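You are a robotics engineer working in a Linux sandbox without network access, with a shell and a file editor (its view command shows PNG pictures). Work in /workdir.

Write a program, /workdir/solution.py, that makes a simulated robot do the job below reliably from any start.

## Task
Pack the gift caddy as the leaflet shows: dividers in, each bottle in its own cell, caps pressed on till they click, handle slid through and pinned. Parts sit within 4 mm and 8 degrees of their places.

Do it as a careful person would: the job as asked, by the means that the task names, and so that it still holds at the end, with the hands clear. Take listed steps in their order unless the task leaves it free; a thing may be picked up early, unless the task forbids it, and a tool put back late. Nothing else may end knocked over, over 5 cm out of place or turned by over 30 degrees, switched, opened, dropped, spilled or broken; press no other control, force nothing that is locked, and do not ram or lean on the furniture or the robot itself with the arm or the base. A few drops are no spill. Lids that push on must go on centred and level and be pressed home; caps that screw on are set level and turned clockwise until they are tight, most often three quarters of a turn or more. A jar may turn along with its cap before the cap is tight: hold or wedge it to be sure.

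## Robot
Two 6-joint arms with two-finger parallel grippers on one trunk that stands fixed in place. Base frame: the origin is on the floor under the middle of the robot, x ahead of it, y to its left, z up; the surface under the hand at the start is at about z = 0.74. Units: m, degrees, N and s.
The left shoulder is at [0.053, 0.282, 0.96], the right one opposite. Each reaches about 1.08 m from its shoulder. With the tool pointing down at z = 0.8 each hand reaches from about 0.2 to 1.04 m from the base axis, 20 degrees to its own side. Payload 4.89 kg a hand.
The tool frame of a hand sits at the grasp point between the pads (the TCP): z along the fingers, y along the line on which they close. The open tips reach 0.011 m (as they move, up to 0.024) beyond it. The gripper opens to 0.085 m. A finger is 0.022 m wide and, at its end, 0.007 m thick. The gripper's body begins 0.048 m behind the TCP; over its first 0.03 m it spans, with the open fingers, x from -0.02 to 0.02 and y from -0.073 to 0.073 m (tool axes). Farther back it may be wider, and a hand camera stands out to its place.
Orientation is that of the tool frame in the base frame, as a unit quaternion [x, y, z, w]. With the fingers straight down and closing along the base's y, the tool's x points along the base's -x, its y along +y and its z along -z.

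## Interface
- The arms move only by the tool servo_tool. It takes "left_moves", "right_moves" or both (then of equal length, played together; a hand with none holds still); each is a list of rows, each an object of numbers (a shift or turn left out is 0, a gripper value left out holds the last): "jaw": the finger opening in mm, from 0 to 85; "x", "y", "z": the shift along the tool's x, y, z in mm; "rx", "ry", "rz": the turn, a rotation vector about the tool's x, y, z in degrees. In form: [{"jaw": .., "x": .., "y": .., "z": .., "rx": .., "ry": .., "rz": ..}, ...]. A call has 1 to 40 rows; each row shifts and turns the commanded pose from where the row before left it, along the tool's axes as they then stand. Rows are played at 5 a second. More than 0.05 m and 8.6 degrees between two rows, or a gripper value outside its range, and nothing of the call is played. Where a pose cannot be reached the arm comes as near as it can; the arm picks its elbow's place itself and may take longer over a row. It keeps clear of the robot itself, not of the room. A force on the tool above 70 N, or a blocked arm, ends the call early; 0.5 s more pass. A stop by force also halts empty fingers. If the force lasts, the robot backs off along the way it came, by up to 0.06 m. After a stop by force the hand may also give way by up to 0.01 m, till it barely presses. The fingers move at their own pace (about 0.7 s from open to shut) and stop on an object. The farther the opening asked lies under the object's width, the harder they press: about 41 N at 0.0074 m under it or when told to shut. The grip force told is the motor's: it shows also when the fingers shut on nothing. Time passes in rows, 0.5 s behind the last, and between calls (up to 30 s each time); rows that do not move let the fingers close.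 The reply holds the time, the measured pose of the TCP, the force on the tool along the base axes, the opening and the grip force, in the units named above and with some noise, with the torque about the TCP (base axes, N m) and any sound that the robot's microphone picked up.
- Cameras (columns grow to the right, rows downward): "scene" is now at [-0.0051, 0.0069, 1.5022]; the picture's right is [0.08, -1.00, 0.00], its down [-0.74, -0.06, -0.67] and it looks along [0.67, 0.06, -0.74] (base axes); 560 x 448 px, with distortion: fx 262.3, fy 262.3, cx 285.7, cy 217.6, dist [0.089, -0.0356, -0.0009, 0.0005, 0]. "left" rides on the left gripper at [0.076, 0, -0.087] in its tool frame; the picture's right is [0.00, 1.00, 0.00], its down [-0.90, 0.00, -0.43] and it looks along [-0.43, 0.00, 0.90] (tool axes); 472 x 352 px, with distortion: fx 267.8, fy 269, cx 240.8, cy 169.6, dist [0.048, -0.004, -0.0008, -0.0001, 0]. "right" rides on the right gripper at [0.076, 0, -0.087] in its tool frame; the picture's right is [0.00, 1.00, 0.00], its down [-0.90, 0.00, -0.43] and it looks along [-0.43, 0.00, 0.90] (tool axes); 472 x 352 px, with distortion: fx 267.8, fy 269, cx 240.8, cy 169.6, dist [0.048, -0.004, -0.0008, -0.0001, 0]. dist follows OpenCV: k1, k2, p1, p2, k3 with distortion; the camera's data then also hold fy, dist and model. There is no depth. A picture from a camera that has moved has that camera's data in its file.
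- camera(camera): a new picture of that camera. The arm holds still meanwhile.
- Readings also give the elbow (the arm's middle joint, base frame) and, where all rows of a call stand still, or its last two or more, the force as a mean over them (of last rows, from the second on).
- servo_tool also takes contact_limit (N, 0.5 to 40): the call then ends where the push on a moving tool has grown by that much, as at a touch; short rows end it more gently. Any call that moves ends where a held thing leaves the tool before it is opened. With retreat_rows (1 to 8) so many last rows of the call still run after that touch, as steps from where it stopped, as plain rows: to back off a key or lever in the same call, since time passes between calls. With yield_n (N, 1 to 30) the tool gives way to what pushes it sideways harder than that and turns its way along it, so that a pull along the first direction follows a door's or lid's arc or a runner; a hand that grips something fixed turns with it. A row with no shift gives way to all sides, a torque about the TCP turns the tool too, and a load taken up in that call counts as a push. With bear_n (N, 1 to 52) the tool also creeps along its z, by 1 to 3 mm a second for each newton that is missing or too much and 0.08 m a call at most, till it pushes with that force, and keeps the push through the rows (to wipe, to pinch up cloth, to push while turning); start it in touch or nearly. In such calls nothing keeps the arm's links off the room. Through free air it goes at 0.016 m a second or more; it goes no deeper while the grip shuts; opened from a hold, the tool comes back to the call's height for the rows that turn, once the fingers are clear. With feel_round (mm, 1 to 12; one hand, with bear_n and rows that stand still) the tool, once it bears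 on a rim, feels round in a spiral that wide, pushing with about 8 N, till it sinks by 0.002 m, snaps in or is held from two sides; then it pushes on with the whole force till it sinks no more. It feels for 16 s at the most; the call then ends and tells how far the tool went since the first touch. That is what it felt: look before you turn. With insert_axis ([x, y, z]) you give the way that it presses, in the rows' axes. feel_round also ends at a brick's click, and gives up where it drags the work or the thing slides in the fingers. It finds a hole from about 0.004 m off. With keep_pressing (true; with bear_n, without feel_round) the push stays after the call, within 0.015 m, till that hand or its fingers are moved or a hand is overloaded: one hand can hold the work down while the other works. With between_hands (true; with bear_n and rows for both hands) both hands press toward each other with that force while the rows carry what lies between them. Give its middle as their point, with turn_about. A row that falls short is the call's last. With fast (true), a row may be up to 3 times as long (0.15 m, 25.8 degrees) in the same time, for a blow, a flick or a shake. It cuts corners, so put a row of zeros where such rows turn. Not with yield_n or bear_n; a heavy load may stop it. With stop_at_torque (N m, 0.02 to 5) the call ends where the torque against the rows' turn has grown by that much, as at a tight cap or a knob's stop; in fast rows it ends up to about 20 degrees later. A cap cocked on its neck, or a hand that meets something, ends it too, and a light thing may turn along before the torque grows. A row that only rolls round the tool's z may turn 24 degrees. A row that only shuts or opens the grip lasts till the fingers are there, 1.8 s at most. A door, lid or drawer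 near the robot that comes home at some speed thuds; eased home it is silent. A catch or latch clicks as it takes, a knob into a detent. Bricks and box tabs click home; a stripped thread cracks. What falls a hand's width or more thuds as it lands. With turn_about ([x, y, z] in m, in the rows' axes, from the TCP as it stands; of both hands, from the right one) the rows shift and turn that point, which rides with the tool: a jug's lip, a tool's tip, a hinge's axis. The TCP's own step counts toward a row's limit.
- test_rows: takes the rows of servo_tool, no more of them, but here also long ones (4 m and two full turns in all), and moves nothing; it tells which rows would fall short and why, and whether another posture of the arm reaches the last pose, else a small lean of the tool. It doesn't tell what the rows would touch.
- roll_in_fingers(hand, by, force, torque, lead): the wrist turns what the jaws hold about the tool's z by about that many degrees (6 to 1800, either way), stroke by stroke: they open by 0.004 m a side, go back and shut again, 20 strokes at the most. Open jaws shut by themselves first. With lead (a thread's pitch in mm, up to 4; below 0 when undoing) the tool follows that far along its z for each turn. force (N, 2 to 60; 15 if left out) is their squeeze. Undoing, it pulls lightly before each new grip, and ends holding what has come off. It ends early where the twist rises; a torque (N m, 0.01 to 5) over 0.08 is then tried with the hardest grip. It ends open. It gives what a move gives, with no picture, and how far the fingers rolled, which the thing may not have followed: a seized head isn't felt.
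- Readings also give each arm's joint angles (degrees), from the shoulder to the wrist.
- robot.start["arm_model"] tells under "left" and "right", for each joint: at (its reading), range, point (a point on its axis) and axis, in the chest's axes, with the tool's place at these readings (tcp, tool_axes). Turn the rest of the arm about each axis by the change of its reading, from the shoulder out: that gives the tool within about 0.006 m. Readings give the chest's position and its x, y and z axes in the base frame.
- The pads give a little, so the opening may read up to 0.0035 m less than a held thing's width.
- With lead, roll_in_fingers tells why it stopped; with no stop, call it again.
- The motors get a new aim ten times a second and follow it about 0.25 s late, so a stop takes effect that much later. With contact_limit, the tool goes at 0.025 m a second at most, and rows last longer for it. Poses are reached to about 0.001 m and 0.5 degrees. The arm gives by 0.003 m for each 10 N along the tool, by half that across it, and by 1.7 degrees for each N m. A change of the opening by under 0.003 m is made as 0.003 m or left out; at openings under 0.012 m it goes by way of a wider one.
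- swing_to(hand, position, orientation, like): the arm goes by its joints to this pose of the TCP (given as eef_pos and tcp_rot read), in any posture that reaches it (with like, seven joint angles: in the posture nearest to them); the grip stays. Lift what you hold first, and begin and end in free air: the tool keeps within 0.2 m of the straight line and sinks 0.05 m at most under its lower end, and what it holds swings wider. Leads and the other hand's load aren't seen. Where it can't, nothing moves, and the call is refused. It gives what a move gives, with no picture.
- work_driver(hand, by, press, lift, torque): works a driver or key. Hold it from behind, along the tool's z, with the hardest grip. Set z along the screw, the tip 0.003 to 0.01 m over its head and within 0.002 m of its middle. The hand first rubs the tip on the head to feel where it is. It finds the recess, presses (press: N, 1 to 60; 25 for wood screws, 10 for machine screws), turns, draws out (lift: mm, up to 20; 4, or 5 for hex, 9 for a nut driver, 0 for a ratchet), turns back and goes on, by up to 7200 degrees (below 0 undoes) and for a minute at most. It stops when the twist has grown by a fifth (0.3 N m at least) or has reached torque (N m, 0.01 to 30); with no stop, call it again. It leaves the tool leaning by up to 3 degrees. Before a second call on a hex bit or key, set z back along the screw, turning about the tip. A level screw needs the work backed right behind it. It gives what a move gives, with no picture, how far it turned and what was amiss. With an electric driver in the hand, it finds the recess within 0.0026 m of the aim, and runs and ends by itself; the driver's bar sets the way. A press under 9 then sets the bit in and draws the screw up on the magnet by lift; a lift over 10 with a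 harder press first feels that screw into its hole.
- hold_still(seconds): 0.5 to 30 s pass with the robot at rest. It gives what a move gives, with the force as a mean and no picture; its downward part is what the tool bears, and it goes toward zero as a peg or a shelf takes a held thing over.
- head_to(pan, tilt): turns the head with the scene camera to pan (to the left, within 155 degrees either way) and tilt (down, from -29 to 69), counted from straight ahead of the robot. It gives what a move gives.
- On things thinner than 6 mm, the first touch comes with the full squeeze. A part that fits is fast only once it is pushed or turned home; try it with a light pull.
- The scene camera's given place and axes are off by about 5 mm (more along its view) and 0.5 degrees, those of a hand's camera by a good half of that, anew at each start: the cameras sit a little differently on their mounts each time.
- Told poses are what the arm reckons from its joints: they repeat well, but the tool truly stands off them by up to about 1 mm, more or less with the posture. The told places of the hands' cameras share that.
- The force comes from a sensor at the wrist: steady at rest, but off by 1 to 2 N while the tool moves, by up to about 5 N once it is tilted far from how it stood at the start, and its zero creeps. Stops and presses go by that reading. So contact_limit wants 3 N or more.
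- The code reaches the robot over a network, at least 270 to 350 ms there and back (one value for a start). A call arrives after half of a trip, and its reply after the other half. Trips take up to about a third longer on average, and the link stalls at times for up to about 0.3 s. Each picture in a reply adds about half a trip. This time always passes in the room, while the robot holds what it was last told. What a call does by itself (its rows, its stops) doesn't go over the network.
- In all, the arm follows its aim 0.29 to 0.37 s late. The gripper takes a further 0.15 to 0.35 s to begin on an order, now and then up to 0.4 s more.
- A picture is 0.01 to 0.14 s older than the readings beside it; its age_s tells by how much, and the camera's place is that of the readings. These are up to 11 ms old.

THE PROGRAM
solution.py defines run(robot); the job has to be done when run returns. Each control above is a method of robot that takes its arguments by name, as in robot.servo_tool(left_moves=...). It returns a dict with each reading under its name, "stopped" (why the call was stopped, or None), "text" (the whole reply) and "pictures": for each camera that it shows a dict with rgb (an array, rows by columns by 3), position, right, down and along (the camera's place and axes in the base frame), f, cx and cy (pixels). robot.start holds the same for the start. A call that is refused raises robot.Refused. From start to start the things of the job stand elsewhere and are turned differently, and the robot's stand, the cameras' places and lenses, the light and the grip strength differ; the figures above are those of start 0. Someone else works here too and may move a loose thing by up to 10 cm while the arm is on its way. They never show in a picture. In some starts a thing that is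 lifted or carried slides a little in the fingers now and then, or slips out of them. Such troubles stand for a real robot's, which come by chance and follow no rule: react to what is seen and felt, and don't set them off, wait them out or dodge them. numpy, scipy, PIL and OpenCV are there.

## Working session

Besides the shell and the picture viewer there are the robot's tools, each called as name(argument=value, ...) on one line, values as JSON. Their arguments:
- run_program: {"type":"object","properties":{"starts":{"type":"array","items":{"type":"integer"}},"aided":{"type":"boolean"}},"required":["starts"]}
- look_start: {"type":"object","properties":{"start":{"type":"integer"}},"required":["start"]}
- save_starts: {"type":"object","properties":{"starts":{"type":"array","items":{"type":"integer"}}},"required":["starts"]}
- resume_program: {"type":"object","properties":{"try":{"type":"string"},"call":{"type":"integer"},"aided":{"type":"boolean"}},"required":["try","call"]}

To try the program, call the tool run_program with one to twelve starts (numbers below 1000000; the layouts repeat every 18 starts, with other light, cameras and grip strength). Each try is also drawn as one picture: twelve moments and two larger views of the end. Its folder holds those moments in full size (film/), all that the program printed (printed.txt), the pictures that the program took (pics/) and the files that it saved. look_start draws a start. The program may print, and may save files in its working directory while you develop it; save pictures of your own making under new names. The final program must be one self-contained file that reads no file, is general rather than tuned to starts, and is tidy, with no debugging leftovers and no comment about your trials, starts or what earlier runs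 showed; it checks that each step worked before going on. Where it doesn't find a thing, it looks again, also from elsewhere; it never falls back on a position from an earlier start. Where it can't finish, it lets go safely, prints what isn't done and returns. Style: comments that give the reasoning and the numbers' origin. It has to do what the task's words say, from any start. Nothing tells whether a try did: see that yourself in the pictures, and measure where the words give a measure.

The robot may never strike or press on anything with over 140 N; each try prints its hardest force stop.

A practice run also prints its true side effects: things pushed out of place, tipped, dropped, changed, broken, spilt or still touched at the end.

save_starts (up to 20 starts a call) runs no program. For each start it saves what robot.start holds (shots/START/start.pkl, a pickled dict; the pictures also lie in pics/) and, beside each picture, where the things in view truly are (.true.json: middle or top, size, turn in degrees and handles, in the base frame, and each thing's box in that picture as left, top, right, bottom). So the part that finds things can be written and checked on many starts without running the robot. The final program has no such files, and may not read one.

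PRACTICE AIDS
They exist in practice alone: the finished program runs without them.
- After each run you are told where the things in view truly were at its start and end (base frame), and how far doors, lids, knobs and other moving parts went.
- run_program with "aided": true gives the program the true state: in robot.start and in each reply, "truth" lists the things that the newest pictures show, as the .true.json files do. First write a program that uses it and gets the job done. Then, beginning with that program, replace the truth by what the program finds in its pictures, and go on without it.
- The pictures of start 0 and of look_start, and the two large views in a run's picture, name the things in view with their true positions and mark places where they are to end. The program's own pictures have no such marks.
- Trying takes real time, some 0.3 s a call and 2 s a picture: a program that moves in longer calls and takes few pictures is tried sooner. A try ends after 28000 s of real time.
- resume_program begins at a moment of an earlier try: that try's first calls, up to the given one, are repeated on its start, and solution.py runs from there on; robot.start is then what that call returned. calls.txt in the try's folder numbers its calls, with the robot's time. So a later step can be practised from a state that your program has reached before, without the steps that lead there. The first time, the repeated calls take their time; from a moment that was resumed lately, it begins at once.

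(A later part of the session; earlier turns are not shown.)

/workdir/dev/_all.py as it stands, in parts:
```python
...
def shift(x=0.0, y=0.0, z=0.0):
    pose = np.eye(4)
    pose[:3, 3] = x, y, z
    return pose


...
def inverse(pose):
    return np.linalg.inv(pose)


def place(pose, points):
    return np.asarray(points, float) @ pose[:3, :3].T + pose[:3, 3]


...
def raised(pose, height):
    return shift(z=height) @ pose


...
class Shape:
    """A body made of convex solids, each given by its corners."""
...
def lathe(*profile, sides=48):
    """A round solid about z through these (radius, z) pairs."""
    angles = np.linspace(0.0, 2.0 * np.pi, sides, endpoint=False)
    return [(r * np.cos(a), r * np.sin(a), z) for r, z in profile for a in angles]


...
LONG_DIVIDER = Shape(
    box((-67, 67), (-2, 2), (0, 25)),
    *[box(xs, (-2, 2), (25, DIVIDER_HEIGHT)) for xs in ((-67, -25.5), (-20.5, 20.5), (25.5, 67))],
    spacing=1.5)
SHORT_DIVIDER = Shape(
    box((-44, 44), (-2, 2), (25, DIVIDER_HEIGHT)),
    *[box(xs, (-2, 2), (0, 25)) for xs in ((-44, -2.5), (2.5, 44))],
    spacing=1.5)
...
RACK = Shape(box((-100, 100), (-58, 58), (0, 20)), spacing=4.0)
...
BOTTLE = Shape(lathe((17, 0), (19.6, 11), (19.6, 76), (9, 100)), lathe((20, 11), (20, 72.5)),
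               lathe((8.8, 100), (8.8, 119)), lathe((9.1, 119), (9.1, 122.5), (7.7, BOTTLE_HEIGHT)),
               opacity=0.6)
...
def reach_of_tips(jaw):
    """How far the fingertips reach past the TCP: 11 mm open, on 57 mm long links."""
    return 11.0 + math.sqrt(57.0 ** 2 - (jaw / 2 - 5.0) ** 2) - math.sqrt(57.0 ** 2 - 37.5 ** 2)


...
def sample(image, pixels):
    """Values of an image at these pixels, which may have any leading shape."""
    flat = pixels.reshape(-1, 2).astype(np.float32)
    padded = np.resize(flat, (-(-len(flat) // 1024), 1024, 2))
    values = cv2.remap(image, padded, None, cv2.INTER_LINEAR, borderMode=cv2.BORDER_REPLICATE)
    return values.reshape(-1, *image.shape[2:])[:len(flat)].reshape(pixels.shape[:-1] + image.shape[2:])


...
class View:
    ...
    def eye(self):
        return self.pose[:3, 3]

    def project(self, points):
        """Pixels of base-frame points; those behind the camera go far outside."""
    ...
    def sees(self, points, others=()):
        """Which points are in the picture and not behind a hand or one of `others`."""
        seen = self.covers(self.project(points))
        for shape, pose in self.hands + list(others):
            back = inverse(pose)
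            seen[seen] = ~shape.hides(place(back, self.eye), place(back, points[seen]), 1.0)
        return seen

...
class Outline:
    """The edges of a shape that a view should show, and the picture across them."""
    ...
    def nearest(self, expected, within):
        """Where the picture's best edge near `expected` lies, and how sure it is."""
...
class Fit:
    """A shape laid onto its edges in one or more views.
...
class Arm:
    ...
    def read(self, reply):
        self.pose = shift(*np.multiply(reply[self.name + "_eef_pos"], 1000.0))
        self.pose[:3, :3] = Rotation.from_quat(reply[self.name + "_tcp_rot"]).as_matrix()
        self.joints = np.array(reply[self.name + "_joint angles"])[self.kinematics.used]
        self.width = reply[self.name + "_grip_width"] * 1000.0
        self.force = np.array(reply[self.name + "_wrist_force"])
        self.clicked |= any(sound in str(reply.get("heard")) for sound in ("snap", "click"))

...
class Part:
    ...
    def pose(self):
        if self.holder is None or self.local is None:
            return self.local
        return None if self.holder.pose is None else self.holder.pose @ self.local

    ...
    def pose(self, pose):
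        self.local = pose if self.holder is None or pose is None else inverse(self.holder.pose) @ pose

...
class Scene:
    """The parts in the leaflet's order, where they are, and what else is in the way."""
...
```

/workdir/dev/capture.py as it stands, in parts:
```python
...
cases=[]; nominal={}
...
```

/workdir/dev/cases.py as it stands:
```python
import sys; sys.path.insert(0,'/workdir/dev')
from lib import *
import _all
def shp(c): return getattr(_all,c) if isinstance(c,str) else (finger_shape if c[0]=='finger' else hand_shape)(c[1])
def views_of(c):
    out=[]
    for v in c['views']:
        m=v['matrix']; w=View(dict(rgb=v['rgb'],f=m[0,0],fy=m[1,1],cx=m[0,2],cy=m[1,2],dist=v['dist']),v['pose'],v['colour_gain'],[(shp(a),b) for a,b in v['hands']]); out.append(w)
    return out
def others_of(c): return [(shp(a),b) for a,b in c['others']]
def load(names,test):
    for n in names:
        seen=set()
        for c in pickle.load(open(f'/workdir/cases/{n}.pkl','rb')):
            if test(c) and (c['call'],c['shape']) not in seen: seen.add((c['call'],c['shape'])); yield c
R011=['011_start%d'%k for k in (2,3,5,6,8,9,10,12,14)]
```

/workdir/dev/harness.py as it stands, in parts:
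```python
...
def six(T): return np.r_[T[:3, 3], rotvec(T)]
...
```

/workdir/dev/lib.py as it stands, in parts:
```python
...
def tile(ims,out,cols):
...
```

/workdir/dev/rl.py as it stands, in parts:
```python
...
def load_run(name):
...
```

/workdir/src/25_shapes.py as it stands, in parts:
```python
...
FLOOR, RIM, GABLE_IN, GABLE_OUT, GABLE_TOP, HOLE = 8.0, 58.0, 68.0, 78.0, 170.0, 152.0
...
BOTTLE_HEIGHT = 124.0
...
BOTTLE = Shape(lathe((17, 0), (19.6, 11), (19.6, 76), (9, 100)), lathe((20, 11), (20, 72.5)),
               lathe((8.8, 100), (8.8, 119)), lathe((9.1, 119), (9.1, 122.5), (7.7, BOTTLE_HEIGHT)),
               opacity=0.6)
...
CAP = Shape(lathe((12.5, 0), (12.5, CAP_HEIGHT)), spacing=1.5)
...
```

View /workdir/pics/a.png

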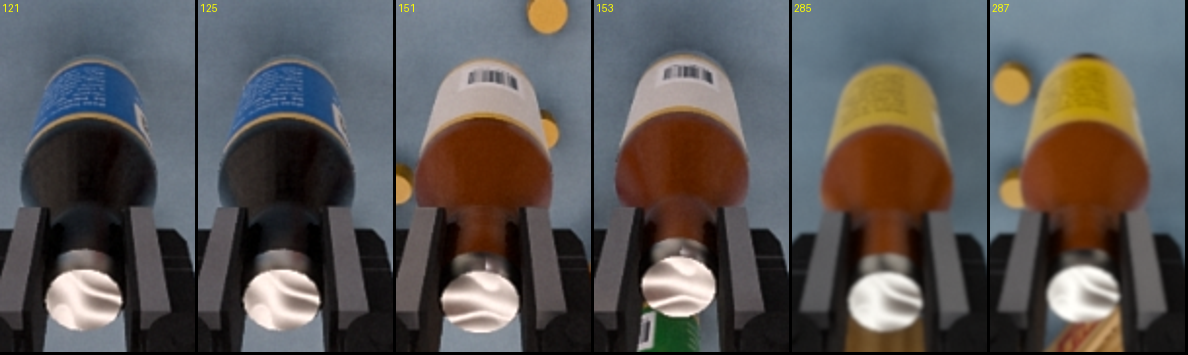

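```bash
cd /workdir
cat > dev/h2.py <<'E'
from cases import *
ims=[]
for c in load(['012_start4'],lambda c:c['shape']=='BOTTLE' and c['call'] in (29,44,59,149,285) ):
    V=views_of(c); v=V[0]; prior=c['tool']@c['nominal'][0]
    o=Outline(BOTTLE,prior,v,[],5.0,[np.eye(4)])
    uv=v.project(place(prior,o.points)); x0,y0=(uv.min(0)-6).astype(int); x1,y1=(uv.max(0)+8).astype(int); s=4.2
    im=Image.fromarray(v.rgb[y0:y1,x0:x1]).resize((int((x1-x0)*s),int((y1-y0)*s)),Image.BICUBIC); d=ImageDraw.Draw(im)
    for u,q in (uv-(x0,y0)+.5)*s: d.rectangle([u-.5,q-.5,u+.5,q+.5],fill=(0,255,0))
    ims.append(im)
tile(ims,'/workdir/pics/a.png',5)
E
cd dev && python3 h2.py
```

```text
(no output)
```

View /workdir/pics/a.png

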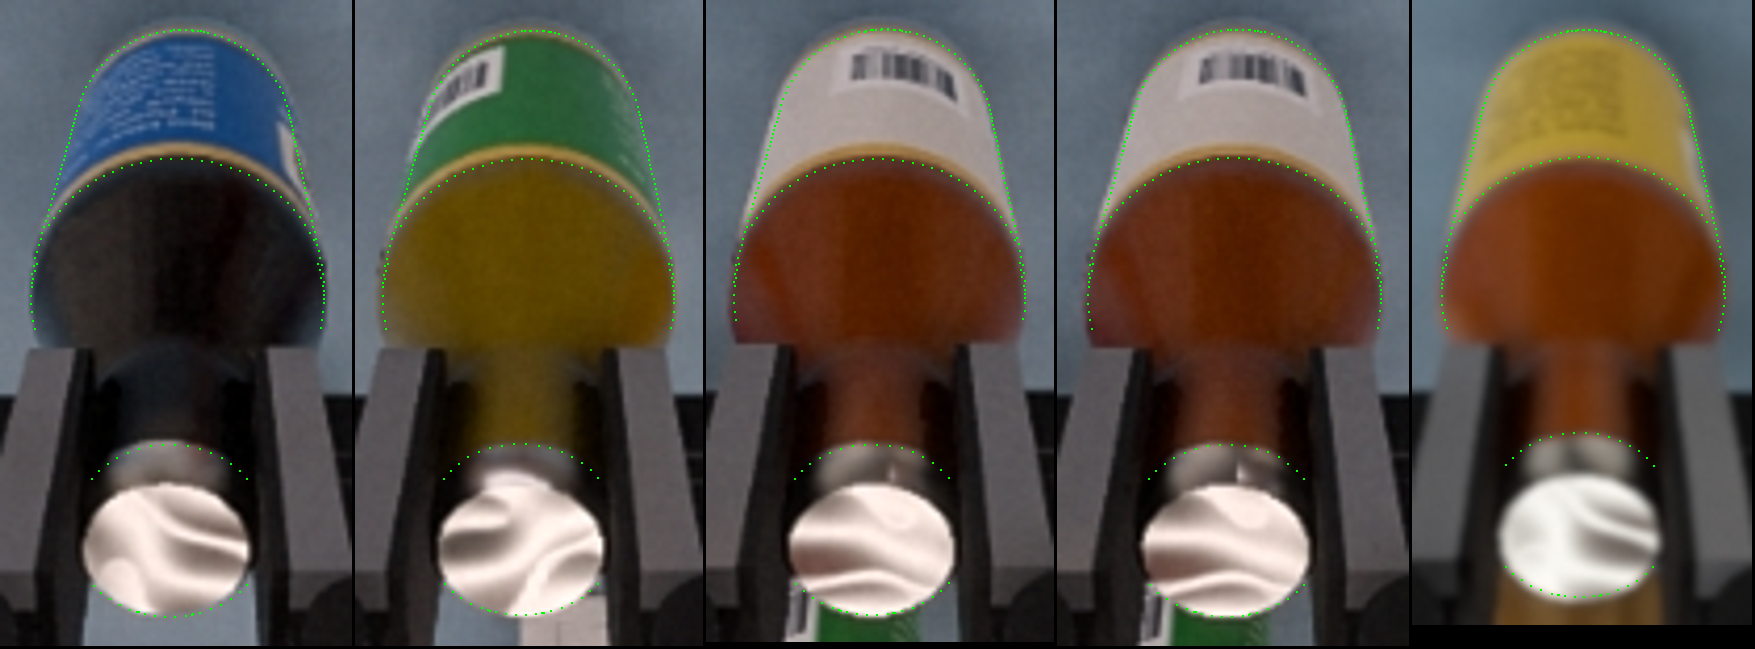

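```bash
cd /workdir && cat > dev/h3.py <<'E'
from cases import *
res=[]
for c in load(['012_start4','011_start9','011_start14','011_start8'],lambda c:c['shape']=='BOTTLE' and ('see_load' in c['stack'] or 'look' in c['stack'])):
    if len(res) and c['run'].startswith('012') and c['call']>120: continue
    v=views_of(c)[0]; prior=c['tool']@c['nominal'][0]
    best=None
    for r in (7.0,7.3,7.6,7.9):
        D=Shape(lathe((r,123.9),(r,124)))
        f=Fit(D,prior,[v],(1.5,1.5,0,0,0,0))
        o=f.outlines[0]; found,sure=o.nearest(np.zeros(len(o.points)),1.0); m=np.average(found,weights=sure+1e-6)
        res.append((r,m,f.share,*(inverse(c['tool'])@f.pose-inverse(c['tool'])@prior)[:3,3]))
res=np.array(res)
for r in np.unique(res[:,0]): print(np.median(res[res[:,0]==r],0), res[res[:,0]==r].std(0))
E
cd dev && python3 h3.py
```

```text
[ 7.    0.38  0.69  0.66 -0.12  0.  ] [0.   0.34 0.09 0.76 0.53 0.02]
[ 7.3   0.45  0.79  0.23 -0.04  0.  ] [0.   0.3  0.1  0.72 0.24 0.05]
[ 7.6   0.33  0.95  0.11 -0.03  0.  ] [0.   0.31 0.11 0.56 0.12 0.06]
[ 7.9  -0.23  0.94 -0.   -0.05  0.  ] [0.   0.27 0.11 0.57 0.12 0.07]
```

```bash
cd /workdir && python3 - <<'E'
s=open('src/25_shapes.py').read()
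s=s.replace("lathe((9.1, 119), (9.1, 122.5), (7.7, BOTTLE_HEIGHT))","lathe((9.1, 119), (9.1, 121.8), (7.8, BOTTLE_HEIGHT))")
open('src/25_shapes.py','w').write(s)
E
cat > dev/h4.py <<'E'
from cases import *
MOUTH=Shape(lathe((8.8,100),(8.8,119)),lathe((9.1,119),(9.1,121.8),(7.8,124)),spacing=1.0)
for n in ['011_start14','011_start9','011_start8','011_start6']:
    T={}
    for c in load([n],lambda c:c['shape'] in('BOTTLE','CAP') and c['stack'][1] in('align','check_seated')):
        C=c['caddy']; loc=(inverse(C)@c['result'])[:3,3]; key=(round(loc[0]/46),int(np.sign(loc[1])))
        V,O=views_of(c),others_of(c); cell=np.array([key[0]*46,key[1]*23.2]); g=lambda P:'(%4.1f,%4.1f)'%tuple((inverse(C)@P)[:2,3]-cell)
        if c['shape']=='CAP':
            f=Fit(CAP,C@shift(*cell,FLOOR+107),V,(2,2,0.01,0,0,0),O); T.setdefault(key,[]).append(f"CAP{g(f.pose)}")
        elif not any('A' in t[:1] for t in T.get(key,[])):
            P=C@shift(*cell,FLOOR)
            a=Fit(BOTTLE,P,V,(2,2,0,0,0,0),O); b=Fit(MOUTH,P,V,(2,2,0,0,0,0),O)
            T.setdefault(key,[]).append(f"{c['stack'][1][0].upper()} old{g(c['result'])} new{g(a.pose)}{a.share:.1f} mouth{g(b.pose)}{b.share:.1f}")
    for k,v in T.items(): print(n[-2:],k,' | '.join(v[:3]))
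E
cd dev && python3 h4.py
```

```text
14 (-1, 1) C old(-1.4, 0.2) new(-1.5, 0.2)0.7 mouth(-1.4, 0.4)0.7 | A old(-1.9, 0.1) new(-1.9, 0.1)0.7 mouth(-1.4, 0.3)0.7 | CAP(-1.8, 0.4)
14 (0, 1) C old(-1.7,-0.5) new(-1.8,-0.5)0.8 mouth(-1.7,-0.7)0.6 | A old(-1.5,-0.9) new(-1.6,-0.9)0.8 mouth(-1.2,-0.9)0.6 | CAP(-2.0,-0.9)
14 (1, 1) C old(-0.4, 0.3) new(-0.8, 0.5)0.8 mouth(-0.8, 0.4)0.8 | A old(-1.6, 0.7) new(-1.5, 0.7)0.9 mouth(-1.3, 0.4)0.6 | CAP(-1.1, 0.9)
14 (-1, -1) C old(-1.2, 0.5) new(-1.3, 0.7)0.8 mouth(-1.1, 1.0)0.7 | A old(-1.5, 1.0) new(-1.7, 1.3)0.7 mouth(-1.8, 1.6)0.6 | CAP(-1.2, 1.0)
14 (0, -1) C old(-2.3, 1.0) new(-0.3,-0.9)0.7 mouth(-0.5,-1.6)0.5 | A old(-2.7, 1.7) new(-1.9, 0.9)0.8 mouth( 1.3,-1.1)0.6 | CAP(-1.9,-2.4)
14 (1, -1) C old(-0.5, 1.0) new( 0.2, 1.1)0.8 mouth( 0.2, 0.8)0.6
t9 (-1, 1) C old( 0.9, 1.2) new( 1.5, 1.1)0.9 mouth( 1.5, 1.0)0.9 | A old( 1.4, 1.0) new( 0.8, 0.7)0.9 mouth( 1.2, 0.7)0.7 | CAP( 0.2, 1.5)
t9 (0, 1) C old(-1.0,-0.2) new(-1.3,-0.2)0.9 mouth(-1.5,-0.2)0.6 | A old(-1.0,-0.2) new(-0.8,-0.3)0.9 mouth(-1.0,-0.1)0.6 | CAP(-0.7,-0.1)
t9 (1, 1) C old(-0.9, 0.4) new(-1.0, 0.5)0.9 mouth(-0.9, 0.5)0.9 | A old(-1.8, 0.6) new(-1.2, 0.5)0.9 mouth(-1.1, 0.3)0.7 | CAP(-1.2, 0.9)
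t9 (-1, -1) C old( 0.7, 0.1) new( 0.1, 0.3)0.8 mouth( 0.2, 0.1)0.6 | A old( 0.6, 0.2) new(-0.1, 0.2)0.8 mouth( 0.1, 0.0)0.6 | CAP(-0.2, 0.0)
t9 (0, -1) C old( 0.7,-0.5) new( 0.5,-0.2)0.9 mouth( 0.6,-0.5)0.7 | A old(-0.9, 1.0) new( 0.5,-0.4)0.8 mouth( 0.4,-0.6)0.7 | CAP( 2.8,-1.2)
t9 (1, -1) C old(-1.1,-0.3) new(-0.8,-0.3)0.9 mouth(-0.8,-0.7)0.6 | A old(-0.9,-0.3) new(-0.7,-0.2)0.9 mouth( 1.5, 1.8)0.5 | CAP( 0.3, 0.7)
t8 (-1, 1) C old( 1.0, 0.2) new( 1.3, 0.1)0.9 mouth( 1.3, 0.0)0.8 | A old( 0.8,-0.5) new( 0.9,-0.5)0.8 mouth(-1.6,-1.9)0.4 | CAP( 0.8,-0.5)
t8 (0, 1) C old( 1.5, 0.1) new( 0.8, 0.1)0.9 mouth( 0.5, 0.1)0.7 | A old( 1.2,-0.2) new(-0.2, 0.8)0.9 mouth( 0.2, 0.3)0.6 | CAP( 0.1, 0.6)
t8 (1, 1) C old(-1.4, 0.0) new(-1.1, 0.0)0.8 mouth(-0.9, 0.3)0.8 | A old(-0.8,-0.4) new(-0.4,-0.3)0.7 mouth(-0.2, 0.6)0.5 | CAP(-0.6,-0.6)
t8 (-1, -1) C old( 1.0,-1.4) new( 1.2,-1.4)0.9 mouth( 1.2,-1.4)0.8 | A old( 0.6,-1.3) new( 0.6,-1.3)0.8 mouth(-0.0, 0.0)0.0 | CAP( 0.8,-1.0)
t8 (0, -1) C old(-0.8,-0.1) new(-1.0,-0.3)0.8 mouth(-1.3,-0.1)0.6 | A old(-0.8,-0.0) new(-0.6, 0.1)0.9 mouth(-0.5,-1.0)0.7 | CAP(-0.8,-0.3)
t8 (1, -1) C old(-1.0, 0.4) new(-0.7, 0.5)0.8 mouth(-0.7, 0.3)0.7 | A old(-0.9, 0.4) new(-0.6, 0.6)0.9 mouth(-0.7, 0.3)0.8 | CAP(-0.6, 0.2)
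t6 (-1, 1) C old(-1.1, 0.1) new(-1.3,-0.1)0.9 mouth(-1.3,-0.2)0.9 | A old(-0.2, 0.7) new(-0.8, 0.1)0.9 mouth(-1.3,-0.2)0.8 | CAP(-0.9,-0.1)
t6 (0, 1) C old(-0.3, 0.3) new( 0.0, 0.3)0.8 mouth( 0.1, 0.4)0.8 | A old(-0.9, 1.2) new( 0.1,-0.1)0.9 mouth( 0.1,-0.0)0.7 | CAP( 0.4, 0.3)
t6 (1, 1) C old(-0.9,-0.0) new(-1.1,-0.2)0.8 mouth(-1.1,-0.3)0.8 | A old(-2.3, 0.5) new(-1.5,-0.2)0.8 mouth(-1.5,-0.4)0.7 | CAP(-1.4,-0.0)
t6 (-1, -1) C old( 0.4, 0.9) new( 0.1, 1.3)0.8 mouth( 0.2, 1.4)0.9 | A old( 0.7, 0.9) new( 0.2, 1.2)0.8 mouth( 0.0, 1.3)0.7 | CAP( 0.2, 1.4)
t6 (0, -1) C old(-1.0, 0.5) new( 0.3,-0.8)0.8 mouth( 0.6,-1.2)0.7 | A old( 0.2,-0.7) new( 0.6,-1.0)0.7 mouth( 0.7,-1.0)0.7 | CAP(-1.6, 1.5)
t6 (1, -1) C old(-1.8, 0.4) new(-0.6, 0.1)0.8 mouth(-0.8, 0.5)0.8 | A old(-2.0,-0.2) new(-0.8, 0.4)0.9 mouth(-0.9, 0.5)0.8 | CAP(-1.9,-0.2)
```

```bash
cd /workdir && cat > dev/h1.py <<'E'
from cases import *
for kind in sys.argv[1].split(','):
  names=R011 if len(sys.argv)<3 else sys.argv[2:]; out=[]
  for c in load(names,lambda c:c['shape']==kind and ('see_load' in c['stack'] or 'look' in c['stack'])):
    V,O=views_of(c),others_of(c); S=shp(kind); tool=c['tool']; prior=tool@c['nominal'][0]
    pads=tool@shift(z=reach_of_tips(c['jaw'])-8)
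    def d(f): 
        s=six(inverse(pads)@f.pose@inverse(prior)@pads); return f"{f.share:.2f}"[1:]+f"({s[0]:.1f},{s[2]:.1f},{s[4]:.1f})"
    t=1.0 if len(V)>1 else .3
    b=Fit(S,prior,V,(t,.3,t,.15,.15,.15),O,pads)
    w=Fit(S,raised(prior,-3),V,(3,.3,6,.3,6,.3),O,pads)
    out.append((w.share-b.share,f"{c['run'][-2:]}/{c['call']} {d(b)} {d(w)}"))
  g=np.array([o[0] for o in out]); print(kind,len(g),'gain pct',np.percentile(g,[10,50,90]))
  for o in (out if len(out)<24 else sorted(out)[-8:]): print('  ',o[1])
E
cd dev; python3 h1.py LONG_DIVIDER,HANDLE,PIN,CAP,CADDY > /tmp/a.txt & python3 h1.py BOTTLE 012_start4 011_start14 011_start9 > /tmp/b.txt;  python3 h1.py HANDLE 013_start4 >> /tmp/b.txt; wait; cat /tmp/a.txt /tmp/b.txt
```

```text
LONG_DIVIDER 17 gain pct [-0.01  0.    0.02]
   t2/32 .90(-1.1,0.0,-0.0) .90(-1.2,0.0,-0.0)
   t3/92 .85(-1.2,-0.5,0.1) .86(-1.2,-0.6,0.1)
   t3/96 .64(-0.8,0.2,-0.1) .70(-0.8,0.5,-0.5)
   t5/46 .85(-0.9,-0.5,0.1) .86(-0.9,-0.6,0.2)
   t5/50 .77(-0.7,-0.1,0.1) .77(-0.7,-0.3,0.2)
   t6/32 .86(-0.2,0.1,-0.1) .87(-0.1,0.2,-0.2)
   t6/36 .82(-0.3,-0.0,-0.1) .82(-0.3,0.2,-0.3)
   t8/46 .85(-0.4,-0.4,0.0) .85(-0.4,-0.4,0.0)
   t8/50 .82(-0.3,-0.3,-0.1) .84(-0.3,0.2,-0.6)
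   t9/46 .89(-0.7,-0.6,-0.0) .89(-0.7,-0.6,0.0)
   t9/50 .76(-0.4,-1.4,-0.1) .76(-0.4,-1.3,-0.3)
   10/46 .92(-0.1,0.1,-0.0) .92(-0.1,0.2,-0.1)
   10/50 .74(-0.4,0.5,0.0) .73(-0.4,0.5,0.1)
   12/46 .79(-0.8,-0.3,0.1) .79(-0.9,-0.5,0.2)
   12/50 .78(-0.7,0.2,-0.0) .78(-0.7,0.2,-0.0)
   14/46 .84(-0.9,-0.6,0.1) .84(-0.9,-0.7,0.2)
   14/50 .77(-0.5,-1.1,-0.0) .72(-0.5,-1.2,0.0)
HANDLE 6 gain pct [-0.03 -0.    0.  ]
   t6/417 .95(-0.9,0.7,-0.2) .94(-1.0,0.9,-0.3)
   t6/420 .96(0.0,-0.5,-0.1) .90(2.3,-1.1,-0.3)
   t8/339 .93(-0.8,-0.6,0.4) .93(-0.8,-0.8,0.5)
   t8/342 .90(-0.4,-0.9,0.3) .90(-0.4,-1.1,0.4)
   t9/354 .94(-1.0,-0.1,-0.1) .95(-1.0,-0.1,-0.1)
   t9/357 .89(-0.4,-0.9,-0.1) .89(2.6,-2.1,-0.2)
PIN 8 gain pct [0.   0.02 0.05]
   t6/434 .79(-0.1,-0.1,-0.0) .80(-0.4,0.2,-0.7)
   t6/436 .76(0.1,0.1,0.0) .81(-2.0,2.9,1.0)
   t6/451 .85(-0.1,0.3,0.0) .86(-0.6,0.7,0.9)
   t6/454 .85(-0.5,0.8,0.0) .89(-0.8,1.0,0.8)
   t8/359 .84(-0.5,0.4,0.1) .82(-1.0,0.8,1.2)
   t8/362 .82(-0.3,-0.2,0.0) .83(-0.5,0.0,0.7)
   t9/374 .88(0.4,0.2,-0.0) .94(0.5,0.2,-0.1)
   t9/377 .87(-0.1,0.9,-0.0) .90(-0.0,1.0,-0.0)
CAP 74 gain pct [0.   0.06 0.3 ]
   t9/301 .32(0.2,0.1,-0.0) .62(-0.2,-1.5,-11.6)
   t6/381 .67(-0.6,-0.4,-0.0) .98(-2.5,1.8,-2.5)
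   t9/299 .26(0.1,0.0,-0.0) .60(-0.2,-1.5,-10.7)
   t6/366 .57(0.1,0.0,-0.0) .97(-2.4,2.3,2.9)
   t6/344 .32(0.8,0.5,-0.0) .96(0.2,4.2,4.8)
   t6/336 .32(0.7,0.4,-0.0) .96(-0.1,4.5,5.3)
   t6/338 .27(0.3,0.2,-0.0) .95(0.2,4.2,5.1)
   t6/342 .17(0.1,0.0,-0.0) .96(0.0,4.5,5.0)
CADDY 14 gain pct [-0.    0.    0.01]
   t3/75 .96(-0.5,0.6,-0.0) .96(-0.9,1.0,0.1)
   t3/77 .95(-0.5,0.6,-0.1) .94(-0.9,1.1,0.1)
   t5/29 .99(-0.5,0.1,-0.1) .99(-0.8,0.2,0.0)
   t5/31 .99(-0.4,0.1,-0.0) .99(-0.7,0.1,0.1)
   t8/29 .96(-0.0,0.3,0.1) .96(-0.1,0.4,0.2)
   t8/31 .96(-0.0,0.4,0.1) .96(-0.2,0.5,0.2)
   t9/29 .98(0.1,-0.1,-0.1) .98(0.3,-0.4,-0.2)
   t9/31 .00(0.1,0.0,-0.1) .00(0.5,-0.3,-0.2)
   10/29 .98(0.1,0.4,0.2) .98(-0.1,0.6,0.3)
   10/31 .98(0.1,0.4,0.2) .97(-0.1,0.6,0.3)
   12/29 .00(-0.1,0.1,0.0) .00(-0.3,0.2,0.1)
   12/31 .98(-0.2,0.2,0.0) .99(-0.3,0.3,0.1)
   14/29 .99(-0.2,0.4,-0.1) .99(-0.2,0.6,-0.1)
   14/31 .98(-0.3,0.4,-0.1) .98(-0.4,0.8,-0.1)
BOTTLE 96 gain pct [-0.01  0.02  0.11]
   14/162 .70(0.4,0.4,-0.1) .82(-0.4,2.6,-0.1)
   t4/149 .80(0.3,-0.1,0.0) .92(1.6,-2.1,-0.9)
   t4/74 .84(0.5,0.3,0.0) .95(1.7,-1.6,-1.2)
   14/102 .73(-0.2,-0.1,0.1) .84(-1.6,1.7,1.1)
   t4/125 .76(0.2,0.1,-0.3) .89(1.7,-2.0,-1.3)
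   t4/59 .79(0.2,-0.0,-0.1) .93(1.8,-2.1,-0.8)
   t4/154 .68(0.1,0.1,0.0) .88(1.5,2.8,-0.6)
   t4/153 .68(0.1,0.1,0.0) .89(1.5,2.8,-0.5)
HANDLE 12 gain pct [-0.02 -0.01 -0.  ]
   t4/300 .95(-0.8,-0.6,0.0) .95(0.4,-2.4,-0.1)
   t4/302 .95(-0.8,-0.6,0.0) .95(0.4,-2.5,0.0)
   t4/305 .95(-0.8,-0.6,0.0) .95(0.4,-2.5,0.1)
   t4/315 .95(-0.6,-0.5,0.0) .94(0.7,-2.5,0.1)
   t4/317 .95(-0.6,-0.5,0.0) .94(0.7,-2.5,0.1)
   t4/320 .95(-0.6,-0.5,0.0) .94(0.7,-2.6,0.2)
   t4/330 .95(-0.5,-0.4,0.0) .93(1.1,-2.7,0.0)
   t4/332 .95(-0.5,-0.4,0.0) .93(1.1,-2.8,0.1)
   t4/335 .95(-0.4,-0.4,0.0) .93(1.2,-2.8,0.1)
   t4/345 .95(-0.8,-0.6,0.0) .94(0.5,-2.5,0.3)
   t4/347 .94(-0.7,-0.6,0.0) .94(0.5,-2.5,0.3)
   t4/350 .95(-0.8,-0.6,0.0) .94(0.5,-2.6,0.3)
```

```bash
cd /workdir
cat > dev/h5.py <<'E'
from rl import *
def survey_views(name,first=1):
    log,views,st=load_run(name)
    ks=[k for k in sorted(views) if k>=first][:14]
    return [views[k] for k in ks],st
if __name__=='__main__':
  for n in (1,2,3,4,5,6,8,9,10,12,13,14):
    V,st=survey_views(f'011_start{n}'); S=Scene()
    for p,v in zip(S.parts,st['parts']): p.local=v['local']; p.holder=None if v['holder'] is None else S.parts[v['holder']]
    out=[]
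    for p in (S.dividers[0],S.caps[0],S.caps[3],S.pin,S.handle):
        O=[q.body for q in S.parts if q is not p]; c=p.kind.shape.corners; pts=place(p.pose,(c+c.mean(0))/2)
        col=np.concatenate([sample(v.colour,v.project(pts[v.sees(pts,O)])) for v in V if v.sees(pts,O).any()])
        out.append(str(np.median(col,0).astype(int)))
    rack=S.rack.pose; vs=sorted(V,key=lambda v:np.linalg.norm(v.eye-rack[:3,3]))[:6]; sh=[]
    for shape in (LONG_DIVIDER,SHORT_DIVIDER):
        sh.append([round(float(Fit(shape,rack@shift(0,y,6),vs,(1,1.5,0,0,0,1),[(RACK,rack)]).share),2) for y in (35,0,-35)])
    print(n,*out,sh,flush=True)
E
cd dev && python3 h5.py
```

```text
1 [59 35 19] [213 168  79] [206 165  74] [135 106  52] [79 55 48] [[0.71, 0.56, 0.45], [0.51, 0.73, 0.64]]
2 [70 46 31] [201 163  82] [197 156  76] [144 115  54] [89 69 61] [[0.74, 0.45, 0.37], [0.59, 0.86, 0.85]]
3 [60 36 17] [225 182  93] [223 172  78] [145 108  47] [86 63 54] [[0.6, 0.53, 0.54], [0.43, 0.73, 0.8]]
4 [68 43 24] [210 170  85] [207 166  80] [162 129  69] [85 65 59] [[0.77, 0.43, 0.35], [0.58, 0.83, 0.76]]
5 [68 42 20] [195 159  83] [189 158  95] [126 102  52] [83 66 57] [[0.84, 0.52, 0.46], [0.68, 0.84, 0.85]]
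6 [65 38 23] [201 157  75] [205 161  78] [135 102  41] [93 69 64] [[0.73, 0.52, 0.52], [0.57, 0.92, 0.92]]
8 [71 43 24] [217 174  86] [212 168  79] [130 101  56] [90 69 60] [[0.7, 0.47, 0.38], [0.5, 0.71, 0.67]]
9 [80 52 33] [204 168 105] [200 164  90] [129 101  48] [98 73 66] [[0.82, 0.55, 0.47], [0.68, 0.85, 0.76]]
10 [68 45 29] [196 164  91] [202 166  97] [133 113  76] [102  82  80] [[0.72, 0.5, 0.42], [0.54, 0.88, 0.83]]Traceback (most recent call last):
    m, n = a.shape[-2:]
    ^^^^
ValueError: not enough values to unpack (expected 2, got 0)

During handling of the above exception, another exception occurred:

Traceback (most recent call last):
  File "/workdir/dev/h5.py", line 13, in <module>
    col=np.concatenate([sample(v.colour,v.project(pts[v.sees(pts,O)])) for v in V if v.sees(pts,O).any()])
                                                                                     ~~~~~~^^^^^^^
  File "/workdir/dev/_all.py", line 442, in sees
    back = inverse(pose)
  File "/workdir/dev/_all.py", line 43, in inverse
    return np.linalg.inv(pose)
           ~~~~~~~~~~~~~^^^^^^
numpy.linalg.LinAlgError: 0-dimensional array given. Array must be at least two-dimensional
```

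```bash
cd /workdir; grep -h "survey: missing" runs/011_start*/log.txt | sort | uniq -c | sort -rn | head -20; grep -B14 -m1 "survey: missing" runs/011_start12/log.txt | cut -c1-100
```

```text
      7 [22 26s] survey: missing []
      3 [22 28s] survey: missing []
      1 [80 135s] survey: missing ['long divider']
      1 [68 127s] survey: missing []
      1 [62 142s] survey: missing []
      1 [55 100s] survey: missing ['long divider']
      1 [447 989s] survey: missing []
      1 [419 937s] survey: missing []
      1 [391 888s] survey: missing []
      1 [363 841s] survey: missing []
      1 [328 753s] survey: missing []
      1 [236 552s] survey: missing []
      1 [228 423s] survey: missing ['short divider']
      1 [22 28s] survey: missing ['blue bottle']
      1 [22 27s] survey: missing []
      1 [203 386s] survey: missing ['short divider']
      1 [178 350s] survey: missing ['short divider']
      1 [153 315s] survey: missing ['short divider']
      1 [130 202s] survey: missing ['long divider']
      1 [105 168s] survey: missing ['long divider']
[22 28s]   spot 0.46 0.26 420 [404.2 -15.1]
[22 28s]   spot 0.99 0.89 666 [ 658.6 -210.6]
[22 28s]   spot 0.99 0.81 664 [656.4  -7.9]
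[22 28s]   spot 0.98 0.87 588 [ 542.3 -145. ]
[22 28s]   spot 0.98 0.96 751 [505.  186.3]
[22 28s]   spot 0.97 0.95 776 [840.1 150.9]
[22 28s]   spot 0.87 0.91 450 [ 452.9 -340.2]
[22 28s]   spot 0.64 0.38 315 [433.5  81.1]
[22 28s]   spot 0.55 0.15 119 [ 371.1 -145.3]
[22 28s]   spot 0.54 0.18 147 [ 399.8 -183.9]
[22 28s]   spot 0.92 0.81 946 [445.   71.7]
[22 28s]   spot 0.79 0.16 92 [520.1 184.6]
[22 28s]   spot 0.78 0.11 35 [ 533.4 -146. ]
[22 28s]   spot 0.77 0.16 87 [653.2   5.3]
[22 28s] survey: missing ['blue bottle']
```

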